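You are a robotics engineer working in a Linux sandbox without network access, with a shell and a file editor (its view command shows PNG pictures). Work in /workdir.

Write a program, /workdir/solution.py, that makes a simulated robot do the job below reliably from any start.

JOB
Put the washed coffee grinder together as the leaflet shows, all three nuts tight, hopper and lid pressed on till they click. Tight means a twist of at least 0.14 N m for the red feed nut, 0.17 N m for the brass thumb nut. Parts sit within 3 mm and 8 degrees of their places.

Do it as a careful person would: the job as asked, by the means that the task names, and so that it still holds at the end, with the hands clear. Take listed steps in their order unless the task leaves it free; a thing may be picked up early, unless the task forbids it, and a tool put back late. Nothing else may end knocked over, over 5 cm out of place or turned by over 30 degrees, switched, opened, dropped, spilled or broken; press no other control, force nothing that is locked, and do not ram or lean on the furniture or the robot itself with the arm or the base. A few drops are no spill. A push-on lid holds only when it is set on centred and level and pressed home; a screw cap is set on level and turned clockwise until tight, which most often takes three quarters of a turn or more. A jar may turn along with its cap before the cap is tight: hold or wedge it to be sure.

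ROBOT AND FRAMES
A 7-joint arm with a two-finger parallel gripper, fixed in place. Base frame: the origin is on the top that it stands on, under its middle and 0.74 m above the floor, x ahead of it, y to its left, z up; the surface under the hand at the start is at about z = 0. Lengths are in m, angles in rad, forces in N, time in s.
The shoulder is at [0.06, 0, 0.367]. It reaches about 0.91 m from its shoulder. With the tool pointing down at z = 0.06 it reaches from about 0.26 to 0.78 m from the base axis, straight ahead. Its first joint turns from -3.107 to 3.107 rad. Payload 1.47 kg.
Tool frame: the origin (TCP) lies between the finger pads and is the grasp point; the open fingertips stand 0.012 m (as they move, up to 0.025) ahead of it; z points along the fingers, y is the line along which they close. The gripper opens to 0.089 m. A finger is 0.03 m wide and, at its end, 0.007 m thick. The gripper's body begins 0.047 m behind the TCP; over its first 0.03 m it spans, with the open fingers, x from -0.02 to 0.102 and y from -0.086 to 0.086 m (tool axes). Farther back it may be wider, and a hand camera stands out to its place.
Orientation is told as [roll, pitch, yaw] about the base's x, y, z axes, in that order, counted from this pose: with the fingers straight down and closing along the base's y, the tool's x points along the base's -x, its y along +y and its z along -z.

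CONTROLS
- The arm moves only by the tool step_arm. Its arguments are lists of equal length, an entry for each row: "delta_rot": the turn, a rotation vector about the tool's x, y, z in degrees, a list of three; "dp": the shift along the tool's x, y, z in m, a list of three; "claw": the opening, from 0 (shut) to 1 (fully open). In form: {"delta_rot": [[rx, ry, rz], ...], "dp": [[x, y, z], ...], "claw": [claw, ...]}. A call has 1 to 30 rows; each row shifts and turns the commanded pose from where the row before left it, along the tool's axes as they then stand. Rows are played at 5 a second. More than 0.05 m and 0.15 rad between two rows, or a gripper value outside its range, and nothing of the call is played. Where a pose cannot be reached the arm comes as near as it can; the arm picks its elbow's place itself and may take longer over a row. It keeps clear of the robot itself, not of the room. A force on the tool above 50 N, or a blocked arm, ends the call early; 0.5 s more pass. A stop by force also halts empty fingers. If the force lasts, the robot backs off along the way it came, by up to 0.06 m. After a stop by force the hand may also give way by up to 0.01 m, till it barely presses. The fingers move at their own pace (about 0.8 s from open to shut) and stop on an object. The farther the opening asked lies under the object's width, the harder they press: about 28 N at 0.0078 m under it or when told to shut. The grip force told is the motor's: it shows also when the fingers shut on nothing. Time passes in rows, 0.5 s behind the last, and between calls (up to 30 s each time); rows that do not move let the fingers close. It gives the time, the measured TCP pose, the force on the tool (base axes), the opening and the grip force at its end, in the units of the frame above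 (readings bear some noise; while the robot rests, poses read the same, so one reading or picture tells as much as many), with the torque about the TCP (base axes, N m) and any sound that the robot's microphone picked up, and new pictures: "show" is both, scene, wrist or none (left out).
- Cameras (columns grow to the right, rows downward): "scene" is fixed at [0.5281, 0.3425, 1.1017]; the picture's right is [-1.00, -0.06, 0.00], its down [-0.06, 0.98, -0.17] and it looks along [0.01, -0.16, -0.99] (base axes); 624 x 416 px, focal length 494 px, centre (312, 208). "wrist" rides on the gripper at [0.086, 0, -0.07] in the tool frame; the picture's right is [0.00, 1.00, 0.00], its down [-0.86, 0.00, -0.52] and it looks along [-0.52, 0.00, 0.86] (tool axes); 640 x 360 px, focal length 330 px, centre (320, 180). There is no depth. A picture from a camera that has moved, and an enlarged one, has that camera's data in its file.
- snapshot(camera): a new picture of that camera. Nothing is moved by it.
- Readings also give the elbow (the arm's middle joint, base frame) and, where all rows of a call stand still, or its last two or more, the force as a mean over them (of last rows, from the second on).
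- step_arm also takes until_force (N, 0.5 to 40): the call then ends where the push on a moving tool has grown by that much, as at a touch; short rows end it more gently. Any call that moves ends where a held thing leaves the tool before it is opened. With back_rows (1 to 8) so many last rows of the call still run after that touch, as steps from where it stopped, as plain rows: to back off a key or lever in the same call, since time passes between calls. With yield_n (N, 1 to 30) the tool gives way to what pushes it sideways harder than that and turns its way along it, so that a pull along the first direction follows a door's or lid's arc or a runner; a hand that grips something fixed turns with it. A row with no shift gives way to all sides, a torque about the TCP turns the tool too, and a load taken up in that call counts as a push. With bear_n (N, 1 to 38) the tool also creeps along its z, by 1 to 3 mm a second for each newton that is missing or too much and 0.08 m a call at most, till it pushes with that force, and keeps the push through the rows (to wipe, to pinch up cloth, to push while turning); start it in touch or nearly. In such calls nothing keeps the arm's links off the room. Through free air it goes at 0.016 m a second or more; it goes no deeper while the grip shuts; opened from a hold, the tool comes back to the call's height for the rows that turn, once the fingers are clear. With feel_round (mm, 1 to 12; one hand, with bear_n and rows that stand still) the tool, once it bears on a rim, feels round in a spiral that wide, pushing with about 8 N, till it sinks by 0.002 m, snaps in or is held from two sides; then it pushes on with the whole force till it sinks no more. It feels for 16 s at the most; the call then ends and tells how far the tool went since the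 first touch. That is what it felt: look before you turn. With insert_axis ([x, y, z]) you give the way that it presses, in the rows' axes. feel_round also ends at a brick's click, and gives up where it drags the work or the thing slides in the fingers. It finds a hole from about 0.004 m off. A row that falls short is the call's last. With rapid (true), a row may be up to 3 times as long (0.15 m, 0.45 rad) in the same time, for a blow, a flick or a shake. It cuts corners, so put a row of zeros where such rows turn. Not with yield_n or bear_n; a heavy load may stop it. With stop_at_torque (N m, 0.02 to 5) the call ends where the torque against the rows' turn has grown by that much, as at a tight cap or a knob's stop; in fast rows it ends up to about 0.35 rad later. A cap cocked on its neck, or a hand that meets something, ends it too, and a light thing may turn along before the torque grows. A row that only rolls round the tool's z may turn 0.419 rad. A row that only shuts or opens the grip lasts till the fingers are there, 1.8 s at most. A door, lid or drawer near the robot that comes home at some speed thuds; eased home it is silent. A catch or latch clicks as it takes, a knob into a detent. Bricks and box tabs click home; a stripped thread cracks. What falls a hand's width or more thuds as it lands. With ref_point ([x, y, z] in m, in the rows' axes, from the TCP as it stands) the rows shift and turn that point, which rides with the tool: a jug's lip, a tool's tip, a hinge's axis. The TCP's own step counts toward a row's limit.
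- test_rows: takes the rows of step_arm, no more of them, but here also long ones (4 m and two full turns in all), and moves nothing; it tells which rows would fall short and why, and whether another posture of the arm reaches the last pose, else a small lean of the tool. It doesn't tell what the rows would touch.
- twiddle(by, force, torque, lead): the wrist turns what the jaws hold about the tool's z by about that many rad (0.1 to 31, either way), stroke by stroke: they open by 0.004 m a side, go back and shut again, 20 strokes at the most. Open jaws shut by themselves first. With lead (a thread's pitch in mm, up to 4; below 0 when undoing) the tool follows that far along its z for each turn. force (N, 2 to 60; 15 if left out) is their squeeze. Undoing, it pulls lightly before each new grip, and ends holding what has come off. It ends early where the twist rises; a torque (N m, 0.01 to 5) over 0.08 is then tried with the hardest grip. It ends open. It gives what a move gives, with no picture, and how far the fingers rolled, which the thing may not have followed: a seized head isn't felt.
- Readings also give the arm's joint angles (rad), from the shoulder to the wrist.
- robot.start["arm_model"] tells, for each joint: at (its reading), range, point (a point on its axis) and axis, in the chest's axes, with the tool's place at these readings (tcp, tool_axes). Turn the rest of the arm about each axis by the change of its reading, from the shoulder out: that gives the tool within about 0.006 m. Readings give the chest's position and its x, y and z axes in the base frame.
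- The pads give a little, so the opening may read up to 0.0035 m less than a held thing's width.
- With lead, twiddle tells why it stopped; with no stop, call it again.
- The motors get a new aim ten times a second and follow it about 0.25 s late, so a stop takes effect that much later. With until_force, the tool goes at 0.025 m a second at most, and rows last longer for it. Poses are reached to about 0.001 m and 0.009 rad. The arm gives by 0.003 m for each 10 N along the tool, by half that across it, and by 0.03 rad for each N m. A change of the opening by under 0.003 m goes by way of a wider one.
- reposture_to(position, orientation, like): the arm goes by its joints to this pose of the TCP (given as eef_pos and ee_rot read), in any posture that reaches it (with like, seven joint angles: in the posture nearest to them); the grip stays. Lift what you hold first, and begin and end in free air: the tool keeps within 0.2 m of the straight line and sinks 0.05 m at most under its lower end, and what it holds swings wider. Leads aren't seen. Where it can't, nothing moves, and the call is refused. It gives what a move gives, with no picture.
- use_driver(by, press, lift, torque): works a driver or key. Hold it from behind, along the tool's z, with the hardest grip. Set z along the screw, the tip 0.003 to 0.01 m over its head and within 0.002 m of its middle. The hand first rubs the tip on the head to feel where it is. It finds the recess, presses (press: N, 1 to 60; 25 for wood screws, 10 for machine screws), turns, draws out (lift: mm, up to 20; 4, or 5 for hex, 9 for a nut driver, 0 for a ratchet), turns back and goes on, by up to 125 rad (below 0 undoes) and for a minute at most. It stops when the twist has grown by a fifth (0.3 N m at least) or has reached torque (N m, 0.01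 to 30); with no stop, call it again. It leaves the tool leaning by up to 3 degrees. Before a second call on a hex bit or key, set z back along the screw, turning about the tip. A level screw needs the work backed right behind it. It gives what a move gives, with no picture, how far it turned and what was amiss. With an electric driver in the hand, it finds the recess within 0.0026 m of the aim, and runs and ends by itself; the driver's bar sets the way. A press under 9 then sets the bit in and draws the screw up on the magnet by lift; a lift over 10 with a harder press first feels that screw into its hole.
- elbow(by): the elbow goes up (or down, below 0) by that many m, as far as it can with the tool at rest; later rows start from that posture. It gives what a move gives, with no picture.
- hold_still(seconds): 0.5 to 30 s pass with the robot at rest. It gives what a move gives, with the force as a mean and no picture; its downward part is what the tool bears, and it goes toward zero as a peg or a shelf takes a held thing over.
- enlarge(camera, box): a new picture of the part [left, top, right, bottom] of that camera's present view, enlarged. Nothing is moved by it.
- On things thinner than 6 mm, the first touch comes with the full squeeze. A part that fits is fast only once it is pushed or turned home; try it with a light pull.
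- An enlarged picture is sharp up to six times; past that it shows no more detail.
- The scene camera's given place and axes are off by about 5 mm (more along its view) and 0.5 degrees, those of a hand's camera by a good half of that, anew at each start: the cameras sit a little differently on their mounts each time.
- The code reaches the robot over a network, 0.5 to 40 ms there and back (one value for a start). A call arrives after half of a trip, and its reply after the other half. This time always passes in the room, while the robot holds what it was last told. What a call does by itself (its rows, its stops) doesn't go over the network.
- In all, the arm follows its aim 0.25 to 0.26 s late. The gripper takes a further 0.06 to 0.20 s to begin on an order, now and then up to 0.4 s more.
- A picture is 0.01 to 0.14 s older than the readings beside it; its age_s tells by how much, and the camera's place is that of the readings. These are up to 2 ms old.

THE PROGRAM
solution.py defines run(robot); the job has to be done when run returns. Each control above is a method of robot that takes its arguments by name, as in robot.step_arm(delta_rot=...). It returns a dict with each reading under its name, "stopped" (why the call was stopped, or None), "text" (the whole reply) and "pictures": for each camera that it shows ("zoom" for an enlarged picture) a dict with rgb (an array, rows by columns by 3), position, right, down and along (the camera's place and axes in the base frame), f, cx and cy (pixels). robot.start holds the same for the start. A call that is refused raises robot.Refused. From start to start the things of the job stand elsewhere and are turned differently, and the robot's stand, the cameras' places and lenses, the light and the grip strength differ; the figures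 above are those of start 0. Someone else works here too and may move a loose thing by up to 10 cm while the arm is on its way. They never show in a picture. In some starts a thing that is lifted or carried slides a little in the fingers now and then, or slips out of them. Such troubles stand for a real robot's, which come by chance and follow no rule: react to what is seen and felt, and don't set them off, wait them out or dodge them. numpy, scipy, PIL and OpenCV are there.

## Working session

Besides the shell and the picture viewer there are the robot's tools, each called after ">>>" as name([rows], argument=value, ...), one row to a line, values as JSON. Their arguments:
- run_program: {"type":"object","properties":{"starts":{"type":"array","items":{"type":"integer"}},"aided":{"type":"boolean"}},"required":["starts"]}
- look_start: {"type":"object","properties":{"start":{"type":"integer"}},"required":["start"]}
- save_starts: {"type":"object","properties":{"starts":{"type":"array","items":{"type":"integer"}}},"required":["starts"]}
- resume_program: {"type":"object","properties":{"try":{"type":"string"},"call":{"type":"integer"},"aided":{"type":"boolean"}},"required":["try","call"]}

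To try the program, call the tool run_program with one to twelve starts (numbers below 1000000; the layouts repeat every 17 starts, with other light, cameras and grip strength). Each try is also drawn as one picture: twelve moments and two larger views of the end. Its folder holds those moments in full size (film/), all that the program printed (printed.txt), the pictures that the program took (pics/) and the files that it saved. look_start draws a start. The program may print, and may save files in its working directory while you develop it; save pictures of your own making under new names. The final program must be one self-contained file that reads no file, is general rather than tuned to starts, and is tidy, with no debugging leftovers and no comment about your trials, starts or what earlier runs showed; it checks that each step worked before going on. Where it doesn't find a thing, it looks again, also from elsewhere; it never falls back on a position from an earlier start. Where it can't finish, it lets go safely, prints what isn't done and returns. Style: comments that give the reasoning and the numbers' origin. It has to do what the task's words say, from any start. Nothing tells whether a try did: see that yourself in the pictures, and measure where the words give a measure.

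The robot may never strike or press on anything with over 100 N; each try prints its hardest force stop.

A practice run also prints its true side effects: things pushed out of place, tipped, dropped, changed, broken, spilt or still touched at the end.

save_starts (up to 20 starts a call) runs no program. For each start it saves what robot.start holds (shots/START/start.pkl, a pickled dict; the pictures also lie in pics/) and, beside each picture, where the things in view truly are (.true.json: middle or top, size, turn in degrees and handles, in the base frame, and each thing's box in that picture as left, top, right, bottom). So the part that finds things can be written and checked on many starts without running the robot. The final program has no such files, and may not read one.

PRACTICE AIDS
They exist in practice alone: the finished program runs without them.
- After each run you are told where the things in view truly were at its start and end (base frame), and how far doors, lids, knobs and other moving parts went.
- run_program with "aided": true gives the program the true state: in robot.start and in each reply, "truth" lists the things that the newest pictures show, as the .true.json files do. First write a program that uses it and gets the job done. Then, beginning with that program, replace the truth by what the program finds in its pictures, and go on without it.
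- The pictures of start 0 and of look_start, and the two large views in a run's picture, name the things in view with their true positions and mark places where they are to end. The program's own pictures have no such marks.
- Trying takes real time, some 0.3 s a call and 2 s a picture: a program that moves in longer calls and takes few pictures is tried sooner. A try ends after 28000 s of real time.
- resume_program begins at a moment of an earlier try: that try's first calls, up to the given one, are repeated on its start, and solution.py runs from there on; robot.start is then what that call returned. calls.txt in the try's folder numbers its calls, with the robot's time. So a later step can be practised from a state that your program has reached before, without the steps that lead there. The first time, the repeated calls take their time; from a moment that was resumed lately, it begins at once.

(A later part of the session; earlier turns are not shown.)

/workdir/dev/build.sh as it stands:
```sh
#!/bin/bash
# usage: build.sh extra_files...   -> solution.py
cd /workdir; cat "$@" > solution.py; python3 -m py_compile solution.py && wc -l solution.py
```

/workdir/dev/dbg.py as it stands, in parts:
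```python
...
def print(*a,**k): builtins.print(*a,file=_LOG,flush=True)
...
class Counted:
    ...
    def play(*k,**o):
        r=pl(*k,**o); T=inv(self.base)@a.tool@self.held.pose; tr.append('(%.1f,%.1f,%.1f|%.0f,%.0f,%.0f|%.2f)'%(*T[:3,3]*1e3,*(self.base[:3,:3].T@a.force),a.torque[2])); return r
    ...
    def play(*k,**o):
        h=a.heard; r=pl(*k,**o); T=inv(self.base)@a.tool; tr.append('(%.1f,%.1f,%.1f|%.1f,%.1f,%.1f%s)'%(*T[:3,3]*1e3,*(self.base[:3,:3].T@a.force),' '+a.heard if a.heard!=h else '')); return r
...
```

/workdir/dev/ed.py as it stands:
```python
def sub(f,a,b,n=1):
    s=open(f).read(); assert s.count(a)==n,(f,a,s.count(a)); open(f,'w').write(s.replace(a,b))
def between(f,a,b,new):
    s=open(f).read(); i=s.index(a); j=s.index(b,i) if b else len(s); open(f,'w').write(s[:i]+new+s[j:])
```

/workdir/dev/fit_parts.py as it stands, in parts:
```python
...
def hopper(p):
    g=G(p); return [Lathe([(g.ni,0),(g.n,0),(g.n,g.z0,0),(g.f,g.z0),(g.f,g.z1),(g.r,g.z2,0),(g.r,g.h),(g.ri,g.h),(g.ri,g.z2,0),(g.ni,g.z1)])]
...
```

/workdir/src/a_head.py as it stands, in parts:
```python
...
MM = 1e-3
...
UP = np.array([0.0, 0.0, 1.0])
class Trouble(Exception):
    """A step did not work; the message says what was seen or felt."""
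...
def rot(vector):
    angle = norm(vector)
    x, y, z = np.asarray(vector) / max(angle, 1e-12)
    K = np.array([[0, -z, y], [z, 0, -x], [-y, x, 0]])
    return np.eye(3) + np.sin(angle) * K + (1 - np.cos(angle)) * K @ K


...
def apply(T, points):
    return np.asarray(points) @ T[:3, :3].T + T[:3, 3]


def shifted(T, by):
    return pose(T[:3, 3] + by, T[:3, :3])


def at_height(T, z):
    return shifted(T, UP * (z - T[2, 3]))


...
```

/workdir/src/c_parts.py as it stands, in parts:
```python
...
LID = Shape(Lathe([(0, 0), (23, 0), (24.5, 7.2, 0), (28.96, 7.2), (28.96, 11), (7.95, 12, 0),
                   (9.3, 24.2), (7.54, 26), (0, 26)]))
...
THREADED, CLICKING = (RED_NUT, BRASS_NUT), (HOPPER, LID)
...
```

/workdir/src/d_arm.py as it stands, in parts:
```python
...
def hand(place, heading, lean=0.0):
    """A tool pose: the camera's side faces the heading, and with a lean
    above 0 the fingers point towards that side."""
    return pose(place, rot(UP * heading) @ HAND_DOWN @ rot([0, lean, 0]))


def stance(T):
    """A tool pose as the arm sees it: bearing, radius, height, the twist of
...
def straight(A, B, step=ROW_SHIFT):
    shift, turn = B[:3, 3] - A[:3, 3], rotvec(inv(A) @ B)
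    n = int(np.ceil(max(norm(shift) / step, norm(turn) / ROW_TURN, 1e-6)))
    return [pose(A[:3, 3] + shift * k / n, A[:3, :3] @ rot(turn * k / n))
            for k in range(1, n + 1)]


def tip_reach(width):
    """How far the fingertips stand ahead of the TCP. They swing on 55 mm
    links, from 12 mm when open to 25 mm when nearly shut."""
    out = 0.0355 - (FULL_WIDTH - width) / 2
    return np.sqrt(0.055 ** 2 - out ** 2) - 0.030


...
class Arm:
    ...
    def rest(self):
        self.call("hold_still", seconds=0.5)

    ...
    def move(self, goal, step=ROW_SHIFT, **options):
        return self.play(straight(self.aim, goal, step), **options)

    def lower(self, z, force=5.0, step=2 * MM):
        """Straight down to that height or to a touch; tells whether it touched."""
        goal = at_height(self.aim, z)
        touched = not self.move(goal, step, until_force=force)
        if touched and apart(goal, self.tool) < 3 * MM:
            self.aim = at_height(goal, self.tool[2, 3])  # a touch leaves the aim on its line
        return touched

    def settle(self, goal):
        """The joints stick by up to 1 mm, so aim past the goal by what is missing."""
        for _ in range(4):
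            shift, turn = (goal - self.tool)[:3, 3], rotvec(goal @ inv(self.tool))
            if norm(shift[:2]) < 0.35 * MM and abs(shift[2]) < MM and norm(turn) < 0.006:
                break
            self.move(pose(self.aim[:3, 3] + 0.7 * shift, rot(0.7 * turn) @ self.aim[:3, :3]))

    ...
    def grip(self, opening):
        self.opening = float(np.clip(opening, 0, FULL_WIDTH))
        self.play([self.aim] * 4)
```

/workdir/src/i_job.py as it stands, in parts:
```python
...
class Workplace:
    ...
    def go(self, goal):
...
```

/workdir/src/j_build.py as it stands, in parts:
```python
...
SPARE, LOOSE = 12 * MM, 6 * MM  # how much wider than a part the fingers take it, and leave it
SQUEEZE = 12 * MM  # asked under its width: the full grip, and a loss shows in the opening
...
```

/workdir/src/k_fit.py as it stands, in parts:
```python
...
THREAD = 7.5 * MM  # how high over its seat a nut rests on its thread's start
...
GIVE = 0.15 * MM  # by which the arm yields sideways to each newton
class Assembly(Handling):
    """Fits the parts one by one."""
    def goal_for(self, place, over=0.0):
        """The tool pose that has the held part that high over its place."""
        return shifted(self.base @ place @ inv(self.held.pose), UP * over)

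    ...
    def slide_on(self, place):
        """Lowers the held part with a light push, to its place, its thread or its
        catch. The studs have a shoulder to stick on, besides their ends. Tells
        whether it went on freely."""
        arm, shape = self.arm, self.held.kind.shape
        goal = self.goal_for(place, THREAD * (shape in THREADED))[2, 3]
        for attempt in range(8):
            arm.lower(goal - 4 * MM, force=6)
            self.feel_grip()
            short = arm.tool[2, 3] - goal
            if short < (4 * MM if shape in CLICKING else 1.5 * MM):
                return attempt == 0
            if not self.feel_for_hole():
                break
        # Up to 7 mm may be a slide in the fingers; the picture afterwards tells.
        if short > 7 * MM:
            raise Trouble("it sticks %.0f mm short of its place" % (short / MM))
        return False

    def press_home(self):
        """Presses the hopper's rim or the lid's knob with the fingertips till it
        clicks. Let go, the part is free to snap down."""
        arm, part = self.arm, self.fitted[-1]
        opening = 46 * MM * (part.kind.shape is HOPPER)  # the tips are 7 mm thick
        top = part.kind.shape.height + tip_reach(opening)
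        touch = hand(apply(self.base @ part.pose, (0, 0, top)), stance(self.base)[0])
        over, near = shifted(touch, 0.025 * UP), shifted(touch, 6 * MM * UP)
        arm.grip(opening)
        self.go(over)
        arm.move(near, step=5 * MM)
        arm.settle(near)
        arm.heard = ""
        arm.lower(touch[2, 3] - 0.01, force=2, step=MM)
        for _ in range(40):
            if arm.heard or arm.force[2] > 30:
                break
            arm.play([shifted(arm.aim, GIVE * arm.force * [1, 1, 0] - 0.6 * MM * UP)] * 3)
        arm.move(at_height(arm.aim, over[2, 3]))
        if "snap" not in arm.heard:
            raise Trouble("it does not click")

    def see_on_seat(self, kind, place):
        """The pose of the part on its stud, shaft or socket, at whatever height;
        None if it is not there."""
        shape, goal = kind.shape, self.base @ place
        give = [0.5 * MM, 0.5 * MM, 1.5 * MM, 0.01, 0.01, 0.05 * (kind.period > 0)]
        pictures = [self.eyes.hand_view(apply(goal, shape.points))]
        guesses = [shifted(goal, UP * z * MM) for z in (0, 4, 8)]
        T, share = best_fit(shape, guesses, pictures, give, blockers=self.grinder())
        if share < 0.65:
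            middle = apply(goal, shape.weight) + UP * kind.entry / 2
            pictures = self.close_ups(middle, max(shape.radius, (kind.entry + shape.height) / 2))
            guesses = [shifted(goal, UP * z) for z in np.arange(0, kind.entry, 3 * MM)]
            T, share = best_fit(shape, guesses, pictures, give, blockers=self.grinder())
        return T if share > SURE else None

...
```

```bash
cd /workdir; exec 2>&1; python3 - <<'E'
exec(open('/workdir/dev/ed.py').read())
f='src/k_fit.py'
between(f,'        arm.heard = ""\n        arm.lower(touch[2, 3] - 0.01','    def see_on_seat','''        arm.heard = ""
        arm.lower(touch[2, 3] - 0.01, force=1.5, step=0.5 * MM)
        # 3 N sideways on the knob pop the hopper's catch. Held back, the tool creeps
        # outward by 0.45 of that, so it is aimed inward and gives way to the rest.
        way, aims = -UP - 0.45 * rot(UP * stance(touch)[0])[:, 0], [arm.aim]
        while "snap" not in arm.heard and arm.force[2] < 25 and len(aims) < 40:
            aims.append(shifted(arm.aim, 0.6 * MM * way + GIVE * arm.force * [1, 1, 0]))
            arm.play(aims[-1:] * 3)
        arm.play(aims[::-2] + straight(aims[0], at_height(aims[0], over[2, 3])))
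        if "snap" not in arm.heard:
            raise Trouble("it does not click")

''')
sub(f,'''        goal = self.goal_for(place, THREAD * (shape in THREADED))[2, 3]
''','''        goal = self.goal_for(place, THREAD * (shape in THREADED))[2, 3]
        if shape is LID:
            # Its tapered plug falls into place from here, with no push on the hopper.
            arm.lower(goal + 2.5 * MM, force=2, step=MM)
            return True
''')
E
cat > dev/x_pop.py <<'E'
_leave=Assembly.leave
def _truth(j,tag):
    d={t['name']:t for c in ('scene','wrist') for t in j.arm.robot.snapshot(camera=c).get('truth')}
    print('   TRUTH',tag,[round(d[n]['centre'][2]*1e3) for n in ('bean hopper','grinder lid') if n in d])
def _shear(j):
    a=j.arm; a.heard=''; a.grip(0); top=hand(apply(j.base,(0,0,.262)),stance(j.base)[0]); j.go(top); a.settle(top)
    a.lower(.23,force=2,step=MM); a.play([shifted(a.aim,-2.5*MM*UP)]*3)
    for k in range(16):
        a.play([shifted(a.aim,j.base[:3,0]*.5*MM)]*3)
        if a.heard: break
    a.move(at_height(a.aim,top[2,3])); print('   SHEAR',a.heard); return a.heard
def _variant(j,tips,width,lift,force):
    a=j.arm; G=hand(apply(j.base,(0,0,tips*MM+tip_reach(width*MM))),stance(j.base)[0]); top=at_height(G,.262); log=[]
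    def mark(t): log.append('%s[z%.1f w%.1f F%.1f,%.1f,%.1f %s]'%(t,a.tool[2,3]*1e3,a.width*1e3,*a.force,a.heard)); h=a.heard; a.heard=''; return h
    a.grip(width*MM+SPARE); j.go(top); a.settle(top); a.heard=''; a.lower(G[2,3],force=3,step=4*MM); a.settle(G); H=mark('down')
    a.grip(width*MM-SQUEEZE); H+=mark('grip')
    if lift: a.move(shifted(a.aim,lift*MM*UP),step=.004); H+=mark('lift')
    a.lower(G[2,3]-6*MM,force=force); H+=mark('lower')
    a.grip(width*MM+LOOSE); H+=mark('open'); a.move(at_height(a.aim,.262),step=.02); H+=mark('up')
    print('   VARIANT',tips,lift,force,' '.join(log)); _truth(j,''); return H.count('snap')-H.count('pop')
def _x(j):
    if len(j.fitted)==14:
      try:
        _truth(j,'done'); caught=2
        for v in ((204.5,18.6,20,6),(158,56.2,0,6),(158,56.2,20,6),(152,56.2,3,10)):
            if caught==2: caught-=_shear(j).count('pop')
            caught+=_variant(j,*v)
      except Exception as e:
        import traceback; print(traceback.format_exc())
    _leave(j)
Assembly.leave=_x
E
dev/build.sh src/*.py dev/dbg.py dev/x_pop.py
```

```text
2327 solution.py
```

>>> run_program(starts=[7,10,11,13], aided=true)

```text
start 7: the program ran to its end; ended at 1519 s after 906 calls; force stops 0; side effects: none; picture: runs/027_start7/film.png
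truly, at the start (base frame, m): grinder base middle [0.348, -0.339, 0.068], turned 134.0 degrees; grounds sweeper middle [0.387, -0.222, 0.01], turned -1.0 degrees; cone burr middle [0.601, -0.542, 0.009], turned -149.0 degrees; spacer sleeve middle [0.24, -0.151, 0.01], turned 112.0 degrees; burr carrier middle [0.589, -0.376, 0.017], turned -59.0 degrees; ring burr middle [0.582, -0.626, 0.011], turned -24.0 degrees; throat plate middle [0.466, -0.511, 0.011], turned 130.0 degrees; orange scale ring middle [0.465, -0.171, 0.007], turned 14.0 degrees; grounds chute middle [0.084, -0.22, 0.016], turned 114.0 degrees; red feed nut middle [0.454, -0.262, 0.01], turned -89.0 degrees; brass thumb nut middle [0.394, -0.131, 0.008], turned 79.0 degrees; brass thumb nut middle [0.324, -0.102, 0.008], turned -142.0 degrees; bean hopper middle [0.258, -0.461, 0.034], turned -153.0 degrees; grinder lid middle [0.192, -0.277, 0.013], turned 157.0 degrees
truly, at the end (base frame, m): grinder base middle [0.348, -0.339, 0.068], turned 134.0 degrees; burr carrier middle [0.347, -0.341, 0.099], turned -46.0 degrees; throat plate middle [0.347, -0.34, 0.127], turned 134.0 degrees; orange scale ring middle [0.346, -0.34, 0.129], turned -2.0 degrees; grounds chute middle [0.395, -0.294, 0.054], turned 134.0 degrees; brass thumb nut middle [0.388, -0.383, 0.13], turned 29.0 degrees; brass thumb nut middle [0.305, -0.297, 0.13], turned 168.0 degrees; bean hopper middle [0.347, -0.34, 0.162], turned -139.0 degrees; grinder lid middle [0.346, -0.34, 0.203], turned 167.0 degrees

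start 10: the program ran to its end; ended at 1332 s after 729 calls; force stops 0; side effects: none; picture: runs/027_start10/film.png
truly, at the start (base frame, m): grinder base middle [0.333, -0.26, 0.068], turned -115.0 degrees; grounds sweeper middle [0.677, -0.317, 0.01], turned -155.0 degrees; cone burr middle [0.641, -0.238, 0.009], turned -10.0 degrees; spacer sleeve middle [0.207, -0.202, 0.01], turned -14.0 degrees; spacer sleeve middle [0.57, -0.164, 0.01], turned 137.0 degrees; burr carrier middle [0.552, -0.333, 0.017], turned 126.0 degrees; ring burr middle [0.723, -0.504, 0.011], turned -65.0 degrees; throat plate middle [0.475, -0.399, 0.011], turned 123.0 degrees; orange scale ring middle [0.439, -0.101, 0.007], turned -154.0 degrees; grounds chute middle [0.264, 0.052, 0.016], turned 49.0 degrees; red feed nut middle [0.563, -0.567, 0.01], turned -93.0 degrees; brass thumb nut middle [0.206, -0.127, 0.008], turned -104.0 degrees; brass thumb nut middle [0.272, -0.121, 0.008], turned 131.0 degrees; bean hopper middle [0.306, -0.009, 0.034], turned 28.0 degrees; grinder lid middle [0.231, 0.13, 0.013], turned -59.0 degrees
truly, at the end (base frame, m): grinder base middle [0.333, -0.26, 0.068], turned -115.0 degrees; burr carrier middle [0.335, -0.261, 0.099], turned 65.0 degrees; throat plate middle [0.334, -0.261, 0.127], turned 65.0 degrees; orange scale ring middle [0.335, -0.261, 0.129], turned -178.0 degrees; grounds chute middle [0.274, -0.233, 0.054], turned -115.0 degrees; brass thumb nut middle [0.309, -0.315, 0.13], turned 119.0 degrees; brass thumb nut middle [0.36, -0.206, 0.13], turned 12.0 degrees; bean hopper middle [0.334, -0.261, 0.162], turned -11.0 degrees; grinder lid middle [0.335, -0.261, 0.202], turned -129.0 degrees

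start 11: the program ran to its end; ended at 1372 s after 767 calls; force stops 0; side effects: none; picture: runs/027_start11/film.png
truly, at the start (base frame, m): grinder base middle [0.431, -0.307, 0.068], turned 151.0 degrees; grounds sweeper middle [0.813, -0.355, 0.01], turned 101.0 degrees; cone burr middle [0.487, -0.178, 0.009], turned -141.0 degrees; spacer sleeve middle [0.431, 0.035, 0.01], turned 21.0 degrees; spacer sleeve middle [0.36, -0.165, 0.01], turned -71.0 degrees; burr carrier middle [0.697, -0.463, 0.017], turned 102.0 degrees; ring burr middle [0.725, -0.271, 0.011], turned -67.0 degrees; throat plate middle [0.597, -0.209, 0.011], turned 56.0 degrees; orange scale ring middle [0.263, -0.193, 0.007], turned 5.0 degrees; grounds chute middle [0.182, -0.084, 0.016], turned 84.0 degrees; red feed nut middle [0.524, -0.437, 0.01], turned -160.0 degrees; brass thumb nut middle [0.439, -0.053, 0.008], turned 111.0 degrees; brass thumb nut middle [0.311, 0.15, 0.008], turned -24.0 degrees; bean hopper middle [0.363, -0.029, 0.034], turned 29.0 degrees; grinder lid middle [0.326, 0.056, 0.013], turned 28.0 degrees
truly, at the end (base frame, m): grinder base middle [0.431, -0.307, 0.068], turned 151.0 degrees; burr carrier middle [0.43, -0.308, 0.099], turned 151.0 degrees; throat plate middle [0.43, -0.308, 0.127], turned -29.0 degrees; orange scale ring middle [0.43, -0.308, 0.129], turned 5.0 degrees; grounds chute middle [0.463, -0.25, 0.054], turned 151.0 degrees; brass thumb nut middle [0.483, -0.338, 0.13], turned 74.0 degrees; brass thumb nut middle [0.378, -0.279, 0.13], turned -107.0 degrees; bean hopper middle [0.43, -0.308, 0.162], turned -15.0 degrees; grinder lid middle [0.43, -0.308, 0.203], turned -31.0 degrees

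start 13: the program ran to its end; ended at 1525 s after 896 calls; force stops 0; side effects: none; picture: runs/027_start13/film.png
truly, at the start (base frame, m): grinder base middle [0.45, -0.169, 0.068], turned -28.0 degrees; grounds sweeper middle [0.443, -0.34, 0.01], turned 26.0 degrees; cone burr middle [0.592, -0.102, 0.009], turned 132.0 degrees; spacer sleeve middle [0.338, -0.081, 0.01], turned 13.0 degrees; spacer sleeve middle [0.317, 0.126, 0.01], turned -177.0 degrees; burr carrier middle [0.682, -0.325, 0.017], turned -18.0 degrees; ring burr middle [0.734, -0.482, 0.011], turned 140.0 degrees; throat plate middle [0.568, -0.452, 0.011], turned -23.0 degrees; orange scale ring middle [0.328, 0.02, 0.007], turned 144.0 degrees; grounds chute middle [0.328, -0.343, 0.016], turned -163.0 degrees; red feed nut middle [0.834, -0.297, 0.01], turned -96.0 degrees; brass thumb nut middle [0.209, -0.271, 0.008], turned -69.0 degrees; brass thumb nut middle [0.546, -0.078, 0.008], turned -177.0 degrees; bean hopper middle [0.208, 0.123, 0.034], turned -148.0 degrees; grinder lid middle [0.45, 0.028, 0.013], turned -40.0 degrees
truly, at the end (base frame, m): grinder base middle [0.45, -0.169, 0.068], turned -28.0 degrees; burr carrier middle [0.45, -0.167, 0.099], turned -28.0 degrees; throat plate middle [0.451, -0.168, 0.127], turned -28.0 degrees; orange scale ring middle [0.45, -0.168, 0.129], turned 115.0 degrees; grounds chute middle [0.419, -0.227, 0.054], turned -28.0 degrees; brass thumb nut middle [0.503, -0.196, 0.13], turned -56.0 degrees; brass thumb nut middle [0.398, -0.139, 0.13], turned 102.0 degrees; bean hopper middle [0.451, -0.168, 0.162], turned 153.0 degrees; grinder lid middle [0.451, -0.168, 0.203], turned -67.0 degrees
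```

```bash
cd /workdir; grep "SHEAR\|VARIANT\|TRUTH" runs/027_start*/log.txt | cut -c1-260
```

```text
runs/027_start10/log.txt:   TRUTH done [163, 203]
runs/027_start10/log.txt:   SHEAR 
runs/027_start10/log.txt:   VARIANT 204.5 20 6 down[z229.5 w30.8 F-0.1,1.2,-0.4 ] grip[z229.5 w18.8 F-0.1,0.1,-0.1 ] lift[z249.5 w18.8 F0.1,0.0,-0.7 ] lower[z228.1 w18.8 F0.1,-0.3,0.6 ] open[z228.0 w24.6 F0.2,-0.1,0.1 ] up[z261.3 w24.6 F-0.3,0.3,-0.2 ]
runs/027_start10/log.txt:   TRUTH  [162, 202]
runs/027_start10/log.txt:   SHEAR 
runs/027_start10/log.txt:   VARIANT 158 0 6 down[z179.3 w68.0 F-0.4,0.5,-0.2 ] grip[z179.5 w56.1 F0.0,-0.1,0.2 ] lower[z178.6 w56.1 F0.5,-2.0,-0.3 snap] open[z179.4 w62.1 F0.1,-0.2,-0.5 ] up[z263.1 w62.1 F0.2,-0.2,0.1 ]
runs/027_start10/log.txt:   TRUTH  [162, 202]
runs/027_start10/log.txt:   VARIANT 158 20 6 down[z179.9 w67.7 F0.1,-0.6,-0.3 ] grip[z180.1 w57.0 F-1.0,-1.1,0.5 ] lift[z199.7 w57.0 F0.8,-0.4,-0.6 pop, pop] lower[z180.2 w57.0 F-1.7,-0.2,-1.9 snap] open[z181.3 w62.3 F-0.4,-0.2,-0.1 snap] up[z262.5 w62.3 F-0.2
runs/027_start10/log.txt:   TRUTH  [162, 202]
runs/027_start10/log.txt:   VARIANT 152 3 10 down[z173.9 w68.3 F0.0,0.1,-0.2 ] grip[z172.8 w55.8 F0.4,0.2,0.4 ] lift[z172.8 w55.8 F3.2,-1.9,-6.9 ] lower[z172.8 w55.8 F0.4,-0.7,0.0 ] open[z172.7 w61.6 F-0.1,0.0,0.1 ] up[z261.9 w61.6 F-0.2,0.1,-0.2 ]
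runs/027_start10/log.txt:   TRUTH  [162, 202]
runs/027_start11/log.txt:   TRUTH done [162, 202]
runs/027_start11/log.txt:   SHEAR 
runs/027_start11/log.txt:   VARIANT 204.5 20 6 down[z228.9 w30.8 F0.4,-0.8,-0.1 ] grip[z229.0 w18.6 F-0.5,-0.4,0.2 ] lift[z249.0 w18.6 F-0.4,-0.1,-1.0 pop] lower[z230.1 w18.6 F-0.6,0.4,0.8 ] open[z230.3 w23.9 F-0.1,-0.0,-0.0 snap] up[z262.1 w23.9 F0.1,0.0,-0.4
runs/027_start11/log.txt:   TRUTH  [162, 203]
runs/027_start11/log.txt:   SHEAR 
runs/027_start11/log.txt:   VARIANT 158 0 6 down[z180.3 w68.6 F-0.1,1.0,-1.1 ] grip[z180.6 w56.2 F-0.4,0.0,0.6 pop] lower[z180.6 w56.2 F-1.1,-0.4,1.0 ] open[z180.8 w62.0 F-0.3,0.3,0.2 ] up[z261.6 w62.0 F-0.8,0.6,0.3 ]
runs/027_start11/log.txt:   TRUTH  [162, 203]
runs/027_start11/log.txt:   VARIANT 158 20 6 down[z179.2 w68.1 F-0.4,-0.3,0.3 ] grip[z179.5 w55.0 F-0.6,-0.6,0.7 ] lift[z199.1 w55.0 F-0.2,1.4,-0.1 pop] lower[z179.4 w55.0 F1.4,-0.8,-2.8 snap] open[z179.9 w61.9 F0.2,0.0,-0.3 ] up[z262.4 w61.9 F-0.6,-0.3,0.6 ]
runs/027_start11/log.txt:   TRUTH  [162, 203]
runs/027_start11/log.txt:   VARIANT 152 3 10 down[z173.3 w67.9 F0.7,-0.6,-0.4 ] grip[z173.5 w55.1 F-1.0,-0.7,0.6 ] lift[z173.6 w55.1 F0.5,-2.6,-6.6 ] lower[z173.5 w55.1 F-1.0,-1.7,0.4 ] open[z173.5 w61.7 F-0.1,-0.1,-0.0 ] up[z261.6 w61.7 F0.4,-0.4,0.0 ]
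runs/027_start11/log.txt:   TRUTH  [162, 203]
runs/027_start13/log.txt:   TRUTH done [162, 203]
runs/027_start13/log.txt:   SHEAR pop
runs/027_start13/log.txt:   VARIANT 204.5 20 6 down[z229.5 w30.7 F-0.1,0.4,0.4 ] grip[z229.2 w18.8 F-0.2,0.1,-0.1 ] lift[z250.2 w18.8 F-0.8,0.5,-0.8 ] lower[z229.4 w18.8 F-0.3,0.2,1.4 ] open[z229.3 w24.1 F-0.1,0.2,0.0 ] up[z261.1 w24.1 F-0.2,0.8,0.7 ]
runs/027_start13/log.txt:   TRUTH  [162, 203]
runs/027_start13/log.txt:   VARIANT 158 0 6 down[z180.3 w68.2 F-0.6,-0.1,-0.3 ] grip[z180.6 w57.1 F0.2,0.3,0.4 ] lower[z180.6 w57.1 F-1.6,0.3,1.5 ] open[z180.6 w61.5 F0.1,0.1,0.2 ] up[z263.4 w62.0 F0.7,-0.9,-0.1 ]
runs/027_start13/log.txt:   TRUTH  [162, 203]
runs/027_start13/log.txt:   VARIANT 158 20 6 down[z179.4 w67.8 F-0.3,0.0,-0.1 ] grip[z179.6 w55.7 F0.6,-0.8,-0.1 snap] lift[z199.4 w55.7 F0.2,0.0,-0.7 pop] lower[z179.4 w55.7 F0.6,0.0,0.1 snap] open[z179.4 w62.3 F-0.1,-0.4,-0.0 pop] up[z260.5 w62.3 F0.4,0.3,0.
runs/027_start13/log.txt:   TRUTH  [162, 203]
runs/027_start13/log.txt:   VARIANT 152 3 10 down[z173.7 w68.2 F0.5,-0.6,-0.1 ] grip[z173.7 w55.0 F-0.2,0.1,0.2 ] lift[z173.7 w55.0 F1.3,0.0,-4.5 ] lower[z173.7 w55.0 F-0.1,0.3,0.8 ] open[z173.8 w62.3 F-0.0,0.2,-0.1 ] up[z261.3 w62.3 F0.0,-0.5,-0.4 ]
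runs/027_start13/log.txt:   TRUTH  [162, 203]
runs/027_start7/log.txt:   TRUTH done [162, 203]
runs/027_start7/log.txt:   SHEAR 
runs/027_start7/log.txt:   VARIANT 204.5 20 6 down[z229.4 w30.9 F1.2,-0.3,-0.5 ] grip[z229.3 w18.2 F0.2,0.0,-0.2 pop] lift[z249.8 w18.2 F0.9,0.9,-0.5 ] lower[z229.7 w18.2 F0.1,0.3,-0.6 ] open[z229.7 w25.0 F0.1,-0.1,-0.0 ] up[z263.5 w25.0 F-0.3,-0.4,-0.5 ]
runs/027_start7/log.txt:   TRUTH  [162, 203]
runs/027_start7/log.txt:   VARIANT 158 0 6 down[z180.2 w68.6 F0.3,0.0,-0.2 ] grip[z180.1 w55.3 F1.4,0.4,0.4 snap, pop] lower[z180.1 w55.3 F0.7,-0.4,0.7 ] open[z180.1 w62.2 F-0.0,-0.1,0.2 ] up[z262.2 w62.2 F0.4,0.6,-0.8 ]
runs/027_start7/log.txt:   TRUTH  [162, 203]
runs/027_start7/log.txt:   VARIANT 158 20 6 down[z180.2 w68.0 F-1.0,-0.1,0.0 ] grip[z180.5 w55.1 F0.1,0.3,0.6 ] lift[z199.4 w55.1 F0.4,-0.7,-0.6 pop] lower[z180.7 w55.1 F1.7,-0.7,-1.9 snap] open[z181.6 w62.3 F0.4,-0.4,-0.4 ] up[z262.8 w62.3 F-0.2,-0.7,0.1 ]
runs/027_start7/log.txt:   TRUTH  [162, 203]
runs/027_start7/log.txt:   VARIANT 152 3 10 down[z173.5 w68.4 F-0.7,-1.0,-0.2 ] grip[z174.0 w54.9 F0.5,2.1,1.0 ] lift[z174.0 w54.9 F3.4,-0.8,-4.6 ] lower[z174.0 w54.9 F-0.4,-0.1,1.2 ] open[z174.0 w61.9 F-0.0,0.0,0.1 ] up[z262.5 w61.9 F0.0,-0.5,-0.9 ]
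runs/027_start7/log.txt:   TRUTH  [162, 203]
```

```bash
cd /workdir; cat dev/x_pop.py; wc -l src/*.py; cat dev/lg.sh
```

```text
_leave=Assembly.leave
def _truth(j,tag):
    d={t['name']:t for c in ('scene','wrist') for t in j.arm.robot.snapshot(camera=c).get('truth')}
    print('   TRUTH',tag,[round(d[n]['centre'][2]*1e3) for n in ('bean hopper','grinder lid') if n in d])
def _shear(j):
    a=j.arm; a.heard=''; a.grip(0); top=hand(apply(j.base,(0,0,.262)),stance(j.base)[0]); j.go(top); a.settle(top)
    a.lower(.23,force=2,step=MM); a.play([shifted(a.aim,-2.5*MM*UP)]*3)
    for k in range(16):
        a.play([shifted(a.aim,j.base[:3,0]*.5*MM)]*3)
        if a.heard: break
    a.move(at_height(a.aim,top[2,3])); print('   SHEAR',a.heard); return a.heard
def _variant(j,tips,width,lift,force):
    a=j.arm; G=hand(apply(j.base,(0,0,tips*MM+tip_reach(width*MM))),stance(j.base)[0]); top=at_height(G,.262); log=[]
    def mark(t): log.append('%s[z%.1f w%.1f F%.1f,%.1f,%.1f %s]'%(t,a.tool[2,3]*1e3,a.width*1e3,*a.force,a.heard)); h=a.heard; a.heard=''; return h
    a.grip(width*MM+SPARE); j.go(top); a.settle(top); a.heard=''; a.lower(G[2,3],force=3,step=4*MM); a.settle(G); H=mark('down')
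    a.grip(width*MM-SQUEEZE); H+=mark('grip')
    if lift: a.move(shifted(a.aim,lift*MM*UP),step=.004); H+=mark('lift')
    a.lower(G[2,3]-6*MM,force=force); H+=mark('lower')
    a.grip(width*MM+LOOSE); H+=mark('open'); a.move(at_height(a.aim,.262),step=.02); H+=mark('up')
    print('   VARIANT',tips,lift,force,' '.join(log)); _truth(j,''); return H.count('snap')-H.count('pop')
def _x(j):
    if len(j.fitted)==14:
      try:
        _truth(j,'done'); caught=2
        for v in ((204.5,18.6,20,6),(158,56.2,0,6),(158,56.2,20,6),(152,56.2,3,10)):
            if caught==2: caught-=_shear(j).count('pop')
            caught+=_variant(j,*v)
      except Exception as e:
        import traceback; print(traceback.format_exc())
    _leave(j)
Assembly.leave=_x
    90 src/a_head.py
   161 src/b_shapes.py
   142 src/c_parts.py
   232 src/d_arm.py
   141 src/e_sight.py
    92 src/f_room.py
   212 src/g_scan.py
    65 src/h_eyes.py
   425 src/i_job.py
   357 src/j_build.py
   261 src/k_fit.py
  2178 total
#!/bin/bash
# condensed log
grep -v "fit_mount\|hardest press\|stops so far\|^   fit[0-9]\|^   lowered\|^   over\|^   put on\|^fitted\|^   picked\|^   tight\|fingers rolled" $1/log.txt | awk '/in hand True/{split($0,a,/[][]/); n=split(a[2],v," "); m=0; for(i=1;i<=n;i++){x=v[i]<0?-v[i]:v[i]; if(x>m)m=x}; if(m<0.8)next} {print}' | cut -c1-${2:-170}
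```

```bash
cd /workdir; cat src/k_fit.py
```

```text
# ---------------------------------------------------------------- fitting

PITCH = 1.25  # mm; the threads are M8
THREAD = 7.5 * MM  # how high over its seat a nut rests on its thread's start
TIGHT = 0.22  # N m: the 0.14 and 0.17 asked for, and the wrist's noise of 0.02 on top
SEATED = 2 * MM  # the job allows 3 mm, and a picture tells a height to about 1 mm
ATTEMPTS = 10
# Radii and angles of a spiral with 0.6 mm between its steps and between its
# turns, which is less than the holes' play, out to 2.6 mm.
SPIRAL = [(0.6 * MM * np.sqrt(k / np.pi), 2 * np.sqrt(k * np.pi)) for k in range(60)]
GIVE = 0.15 * MM  # by which the arm yields sideways to each newton


class Assembly(Handling):
    """Fits the parts one by one."""

    def goal_for(self, place, over=0.0):
        """The tool pose that has the held part that high over its place."""
        return shifted(self.base @ place @ inv(self.held.pose), UP * over)

    def placing(self, seat):
        # The grasp was chosen with room to spare, but no part lies quite as planned.
        place = self.best_placing(self.held, seat, least=-0.5 * MM)
        if place is None:
            raise Trouble("it cannot go on from this grip")
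        return place

    def bring(self, seat):
        """Brings the held part just over its stud, shaft or socket. Returns its place."""
        kind, arm = self.held.kind, self.arm
        over = max(kind.entry + 0.025, BASE.height + 0.015 - seat[2, 3])
        place = self.placing(seat)
        self.go(self.goal_for(place, over))
        if not self.base_stayed():
            self.measure_base()
            place = self.placing(seat)
            self.go(self.goal_for(place, over))
        arm.move(self.goal_for(place, kind.entry + 0.025), step=0.02)
        before = self.held.pose
        if not self.look_in_hand():
            raise Trouble("it does not lie in the fingers as it did")
        if not close(before, self.held.pose, 2 * MM, 0.04):
            place = self.placing(seat)
            self.go(self.goal_for(place, kind.entry + 0.025))
        arm.move(self.goal_for(place, kind.entry + 2 * MM), step=0.01)
        arm.settle(self.goal_for(place, kind.entry + 2 * MM))
        return place

    def feel_for_hole(self):
        """Rubs the held part round in a spiral till it sinks; tells whether it did.
        The spiral gives way to side pushes of over 3 N, as 5 N shift the base."""
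        arm, part = self.arm, self.arm.tool @ self.held.pose
        middle = pose(part[:3, 3] + (arm.aim - arm.tool)[:3, 3])
        grip, level = inv(middle) @ arm.aim, arm.tool[2, 3]
        for radius, angle in SPIRAL:
            # A part that is not round also rocks, by as much at 70 mm from its axis.
            rock = radius / 0.07 * np.sin(1.7 * angle) * (self.held.kind.period > 0)
            goal = middle @ flat(radius * np.cos(angle), radius * np.sin(angle), rock) @ grip
            arm.play([at_height(goal, arm.tool[2, 3] - 2.2 * MM)] * 3)  # some 5 N
            push, twist = arm.force * [1, 1, 0], arm.torque[2]
            if arm.tool[2, 3] < level - 1.2 * MM:  # a rim gives by 0.5 mm at the most
                arm.move(shifted(arm.aim, GIVE * push))
                return True
            middle = shifted(middle, 1.5 * GIVE * push * max(1 - 3 / max(norm(push), 1e-6), 0))
            middle = middle @ flat(0, 0, 0.05 * (twist - np.clip(twist, -0.15, 0.15)))
        arm.move(at_height(middle @ grip, level))
        return False

    def slide_on(self, place):
        """Lowers the held part with a light push, to its place, its thread or its
        catch. The studs have a shoulder to stick on, besides their ends. Tells
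        whether it went on freely."""
        arm, shape = self.arm, self.held.kind.shape
        goal = self.goal_for(place, THREAD * (shape in THREADED))[2, 3]
        if shape is LID:
            # Its tapered plug falls into place from here, with no push on the hopper.
            arm.lower(goal + 2.5 * MM, force=2, step=MM)
            return True
        for attempt in range(8):
            arm.lower(goal - 4 * MM, force=6)
            self.feel_grip()
            short = arm.tool[2, 3] - goal
            if short < (4 * MM if shape in CLICKING else 1.5 * MM):
                return attempt == 0
            if not self.feel_for_hole():
                break
        # Up to 7 mm may be a slide in the fingers; the picture afterwards tells.
        if short > 7 * MM:
            raise Trouble("it sticks %.0f mm short of its place" % (short / MM))
        return False

    def press_home(self):
        """Presses the hopper's rim or the lid's knob with the fingertips till it
        clicks. Let go, the part is free to snap down."""
        arm, part = self.arm, self.fitted[-1]
        opening = 46 * MM * (part.kind.shape is HOPPER)  # the tips are 7 mm thick
        top = part.kind.shape.height + tip_reach(opening)
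        touch = hand(apply(self.base @ part.pose, (0, 0, top)), stance(self.base)[0])
        over, near = shifted(touch, 0.025 * UP), shifted(touch, 6 * MM * UP)
        arm.grip(opening)
        self.go(over)
        arm.move(near, step=5 * MM)
        arm.settle(near)
        arm.heard = ""
        arm.lower(touch[2, 3] - 0.01, force=1.5, step=0.5 * MM)
        # 3 N sideways on the knob pop the hopper's catch. Held back, the tool creeps
        # outward by 0.45 of that, so it is aimed inward and gives way to the rest.
        way, aims = -UP - 0.45 * rot(UP * stance(touch)[0])[:, 0], [arm.aim]
        while "snap" not in arm.heard and arm.force[2] < 25 and len(aims) < 40:
            aims.append(shifted(arm.aim, 0.6 * MM * way + GIVE * arm.force * [1, 1, 0]))
            arm.play(aims[-1:] * 3)
        arm.play(aims[::-2] + straight(aims[0], at_height(aims[0], over[2, 3])))
        if "snap" not in arm.heard:
            raise Trouble("it does not click")

    def see_on_seat(self, kind, place):
        """The pose of the part on its stud, shaft or socket, at whatever height;
        None if it is not there."""
        shape, goal = kind.shape, self.base @ place
        give = [0.5 * MM, 0.5 * MM, 1.5 * MM, 0.01, 0.01, 0.05 * (kind.period > 0)]
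        pictures = [self.eyes.hand_view(apply(goal, shape.points))]
        guesses = [shifted(goal, UP * z * MM) for z in (0, 4, 8)]
        T, share = best_fit(shape, guesses, pictures, give, blockers=self.grinder())
        if share < 0.65:
            middle = apply(goal, shape.weight) + UP * kind.entry / 2
            pictures = self.close_ups(middle, max(shape.radius, (kind.entry + shape.height) / 2))
            guesses = [shifted(goal, UP * z) for z in np.arange(0, kind.entry, 3 * MM)]
            T, share = best_fit(shape, guesses, pictures, give, blockers=self.grinder())
        return T if share > SURE else None

    def confirm(self, kind, place):
        """Notes the part as fitted if it is seen on its seat, its thread or its catch."""
        allowed = SEATED + THREAD * (kind.shape in THREADED) + 3 * MM * (kind.shape in CLICKING)
        T = self.see_on_seat(kind, place)
        if T is None:
            self.lost[kind] = (self.base @ place)[:3, 3]
            raise Trouble("it is not to be seen on its seat")
        if T[2, 3] - place[2, 3] > allowed:
            self.loose.append(Thing(kind, T))
            raise Trouble("it sits %.0f mm too high" % ((T - place)[2, 3] / MM))
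        self.fitted.append(Thing(kind, at_height(place, T[2, 3])))

    def rise_over(self, kind, place):
        """Straight up, till the fingertips are clear of the part and the studs."""
        top = max(place[2, 3] + kind.shape.height + THREAD, BASE.height * (kind.shape is SLEEVE))
        self.arm.move(at_height(self.arm.aim, top + 0.042), step=0.02)

    def put_on(self, kind, seat):
        self.fetch(kind, seat)
        self.arm.heard = ""
        place = self.bring(seat)
        freely = self.slide_on(place)
        self.release(LOOSE)
        self.rise_over(kind, place)
        self.confirm(kind, place)
        if not freely:
            self.measure_base()

    def recover(self, kind, seat):
        """After a trouble: gets the hand clear and empty, and finds what fell."""
        arm, held = self.arm, self.held
        if held is None:
            return
        where = arm.tool @ held.pose
        with contextlib.suppress(Slipped):
            arm.grip(held.grip.width - SQUEEZE)  # a stop may have halted the fingers
        if arm.width > arm.opening + 3 * MM:
            if apart(where, self.base) < 0.1:
                arm.move(at_height(arm.aim, max(arm.aim[2, 3], 0.2)), step=5 * MM, until_force=15)
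            return self.set_down(held.kind.seats[0])
        self.held, self.lost[held.kind] = None, where[:3, 3]
        if held.kind is kind and apart(where, self.base @ seat) < 0.03:
            self.confirm(kind, seat)  # it may have fallen into place
        else:
            self.look_for(held.kind)

    def screw_down(self, nut):
        """One go at a nut that sits on its thread. Tells whether the twist rose."""
        arm, grip, seat = self.arm, nut.kind.grips[0], nut.kind.seats[0]
        over_foot = grip.tips + tip_reach(grip.width)
        goal = hand(apply(self.base @ nut.pose, (0, 0, over_foot)), stance(self.base)[0])
        arm.opening = grip.width + SPARE
        self.go(shifted(goal, 0.025 * UP))
        arm.settle(shifted(goal, 0.025 * UP))
        if arm.lower(goal[2, 3], step=4 * MM):
            raise Trouble("the fingers met something on the way down")
        arm.settle(goal)
        joint = arm.joints[6]
        # The hand follows the thread whether the nut does or not, so it ends
        # before the fingertips reach what the nut sits on.
        while (left := arm.tool[2, 3] - (seat[2, 3] + over_foot - 3 * MM)) > 0.3 * MM:
            arm.special("twiddle", by=min(WHOLE * left / MM / PITCH, 30), torque=TIGHT, lead=PITCH)
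            if arm.stopped or arm.reply["fingers rolled"] < 1:
                break
        tight = "torque asked for" in arm.stopped
        arm.opening = arm.width
        self.rise_over(nut.kind, nut.pose)
        arm.unwind(joint)
        return tight

    def tighten(self):
        """Screws the last fitted nut down till it is tight on its seat."""
        for _ in range(4):
            nut = self.fitted[-1]
            seat = at_height(nut.pose, nut.kind.seats[0][2, 3])
            tight = self.screw_down(nut)
            self.fitted.pop()
            self.confirm(nut.kind, seat)
            if tight and self.fitted[-1].pose[2, 3] - seat[2, 3] < SEATED:
                return
        raise Trouble("it does not get tight on its seat")

    def fit_part(self, kind, seat):
        count = len(self.fitted)
        for attempt in range(ATTEMPTS):
            try:
                if attempt:
                    self.recover(kind, seat)
                if len(self.fitted) == count:
                    self.put_on(kind, seat)
                if kind.shape in THREADED:
                    self.tighten()
                if kind.shape in CLICKING and "snap" not in self.arm.heard:
                    self.press_home()
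                return
            except Trouble as trouble:
                print("%s: %s" % (kind.name, trouble))
        raise Trouble("the %s would not go on" % kind.name)

    def leave(self):
        """Lets go of anything held and takes the hand well clear."""
        try:
            if self.held:
                self.recover(self.held.kind, self.held.kind.seats[0])
        finally:
            if self.held:
                self.put_down(0, steady=False)  # on whatever is under it
            self.go(from_stance([stance(self.arm.aim)[0], 0.31, HIGH, 0, 0, 0]))


def run(robot):
    job = Assembly(robot)
    steps = [(kind, seat) for kind in STEPS for seat in kind.seats]
    try:
        job.unfold()
        job.survey()
        job.calibrate()
        while steps:
            job.fit_part(*steps[0])
            print("fitted: %s" % steps.pop(0)[0].name)
    except Trouble as trouble:
        print("stopped: %s" % trouble)
    try:
        job.leave()
    except Trouble as trouble:
        print("while leaving: %s" % trouble)
    if steps:
        print("not done: %s" % ", ".join(kind.name for kind, _ in steps))
    else:
        print("the grinder is assembled")
```

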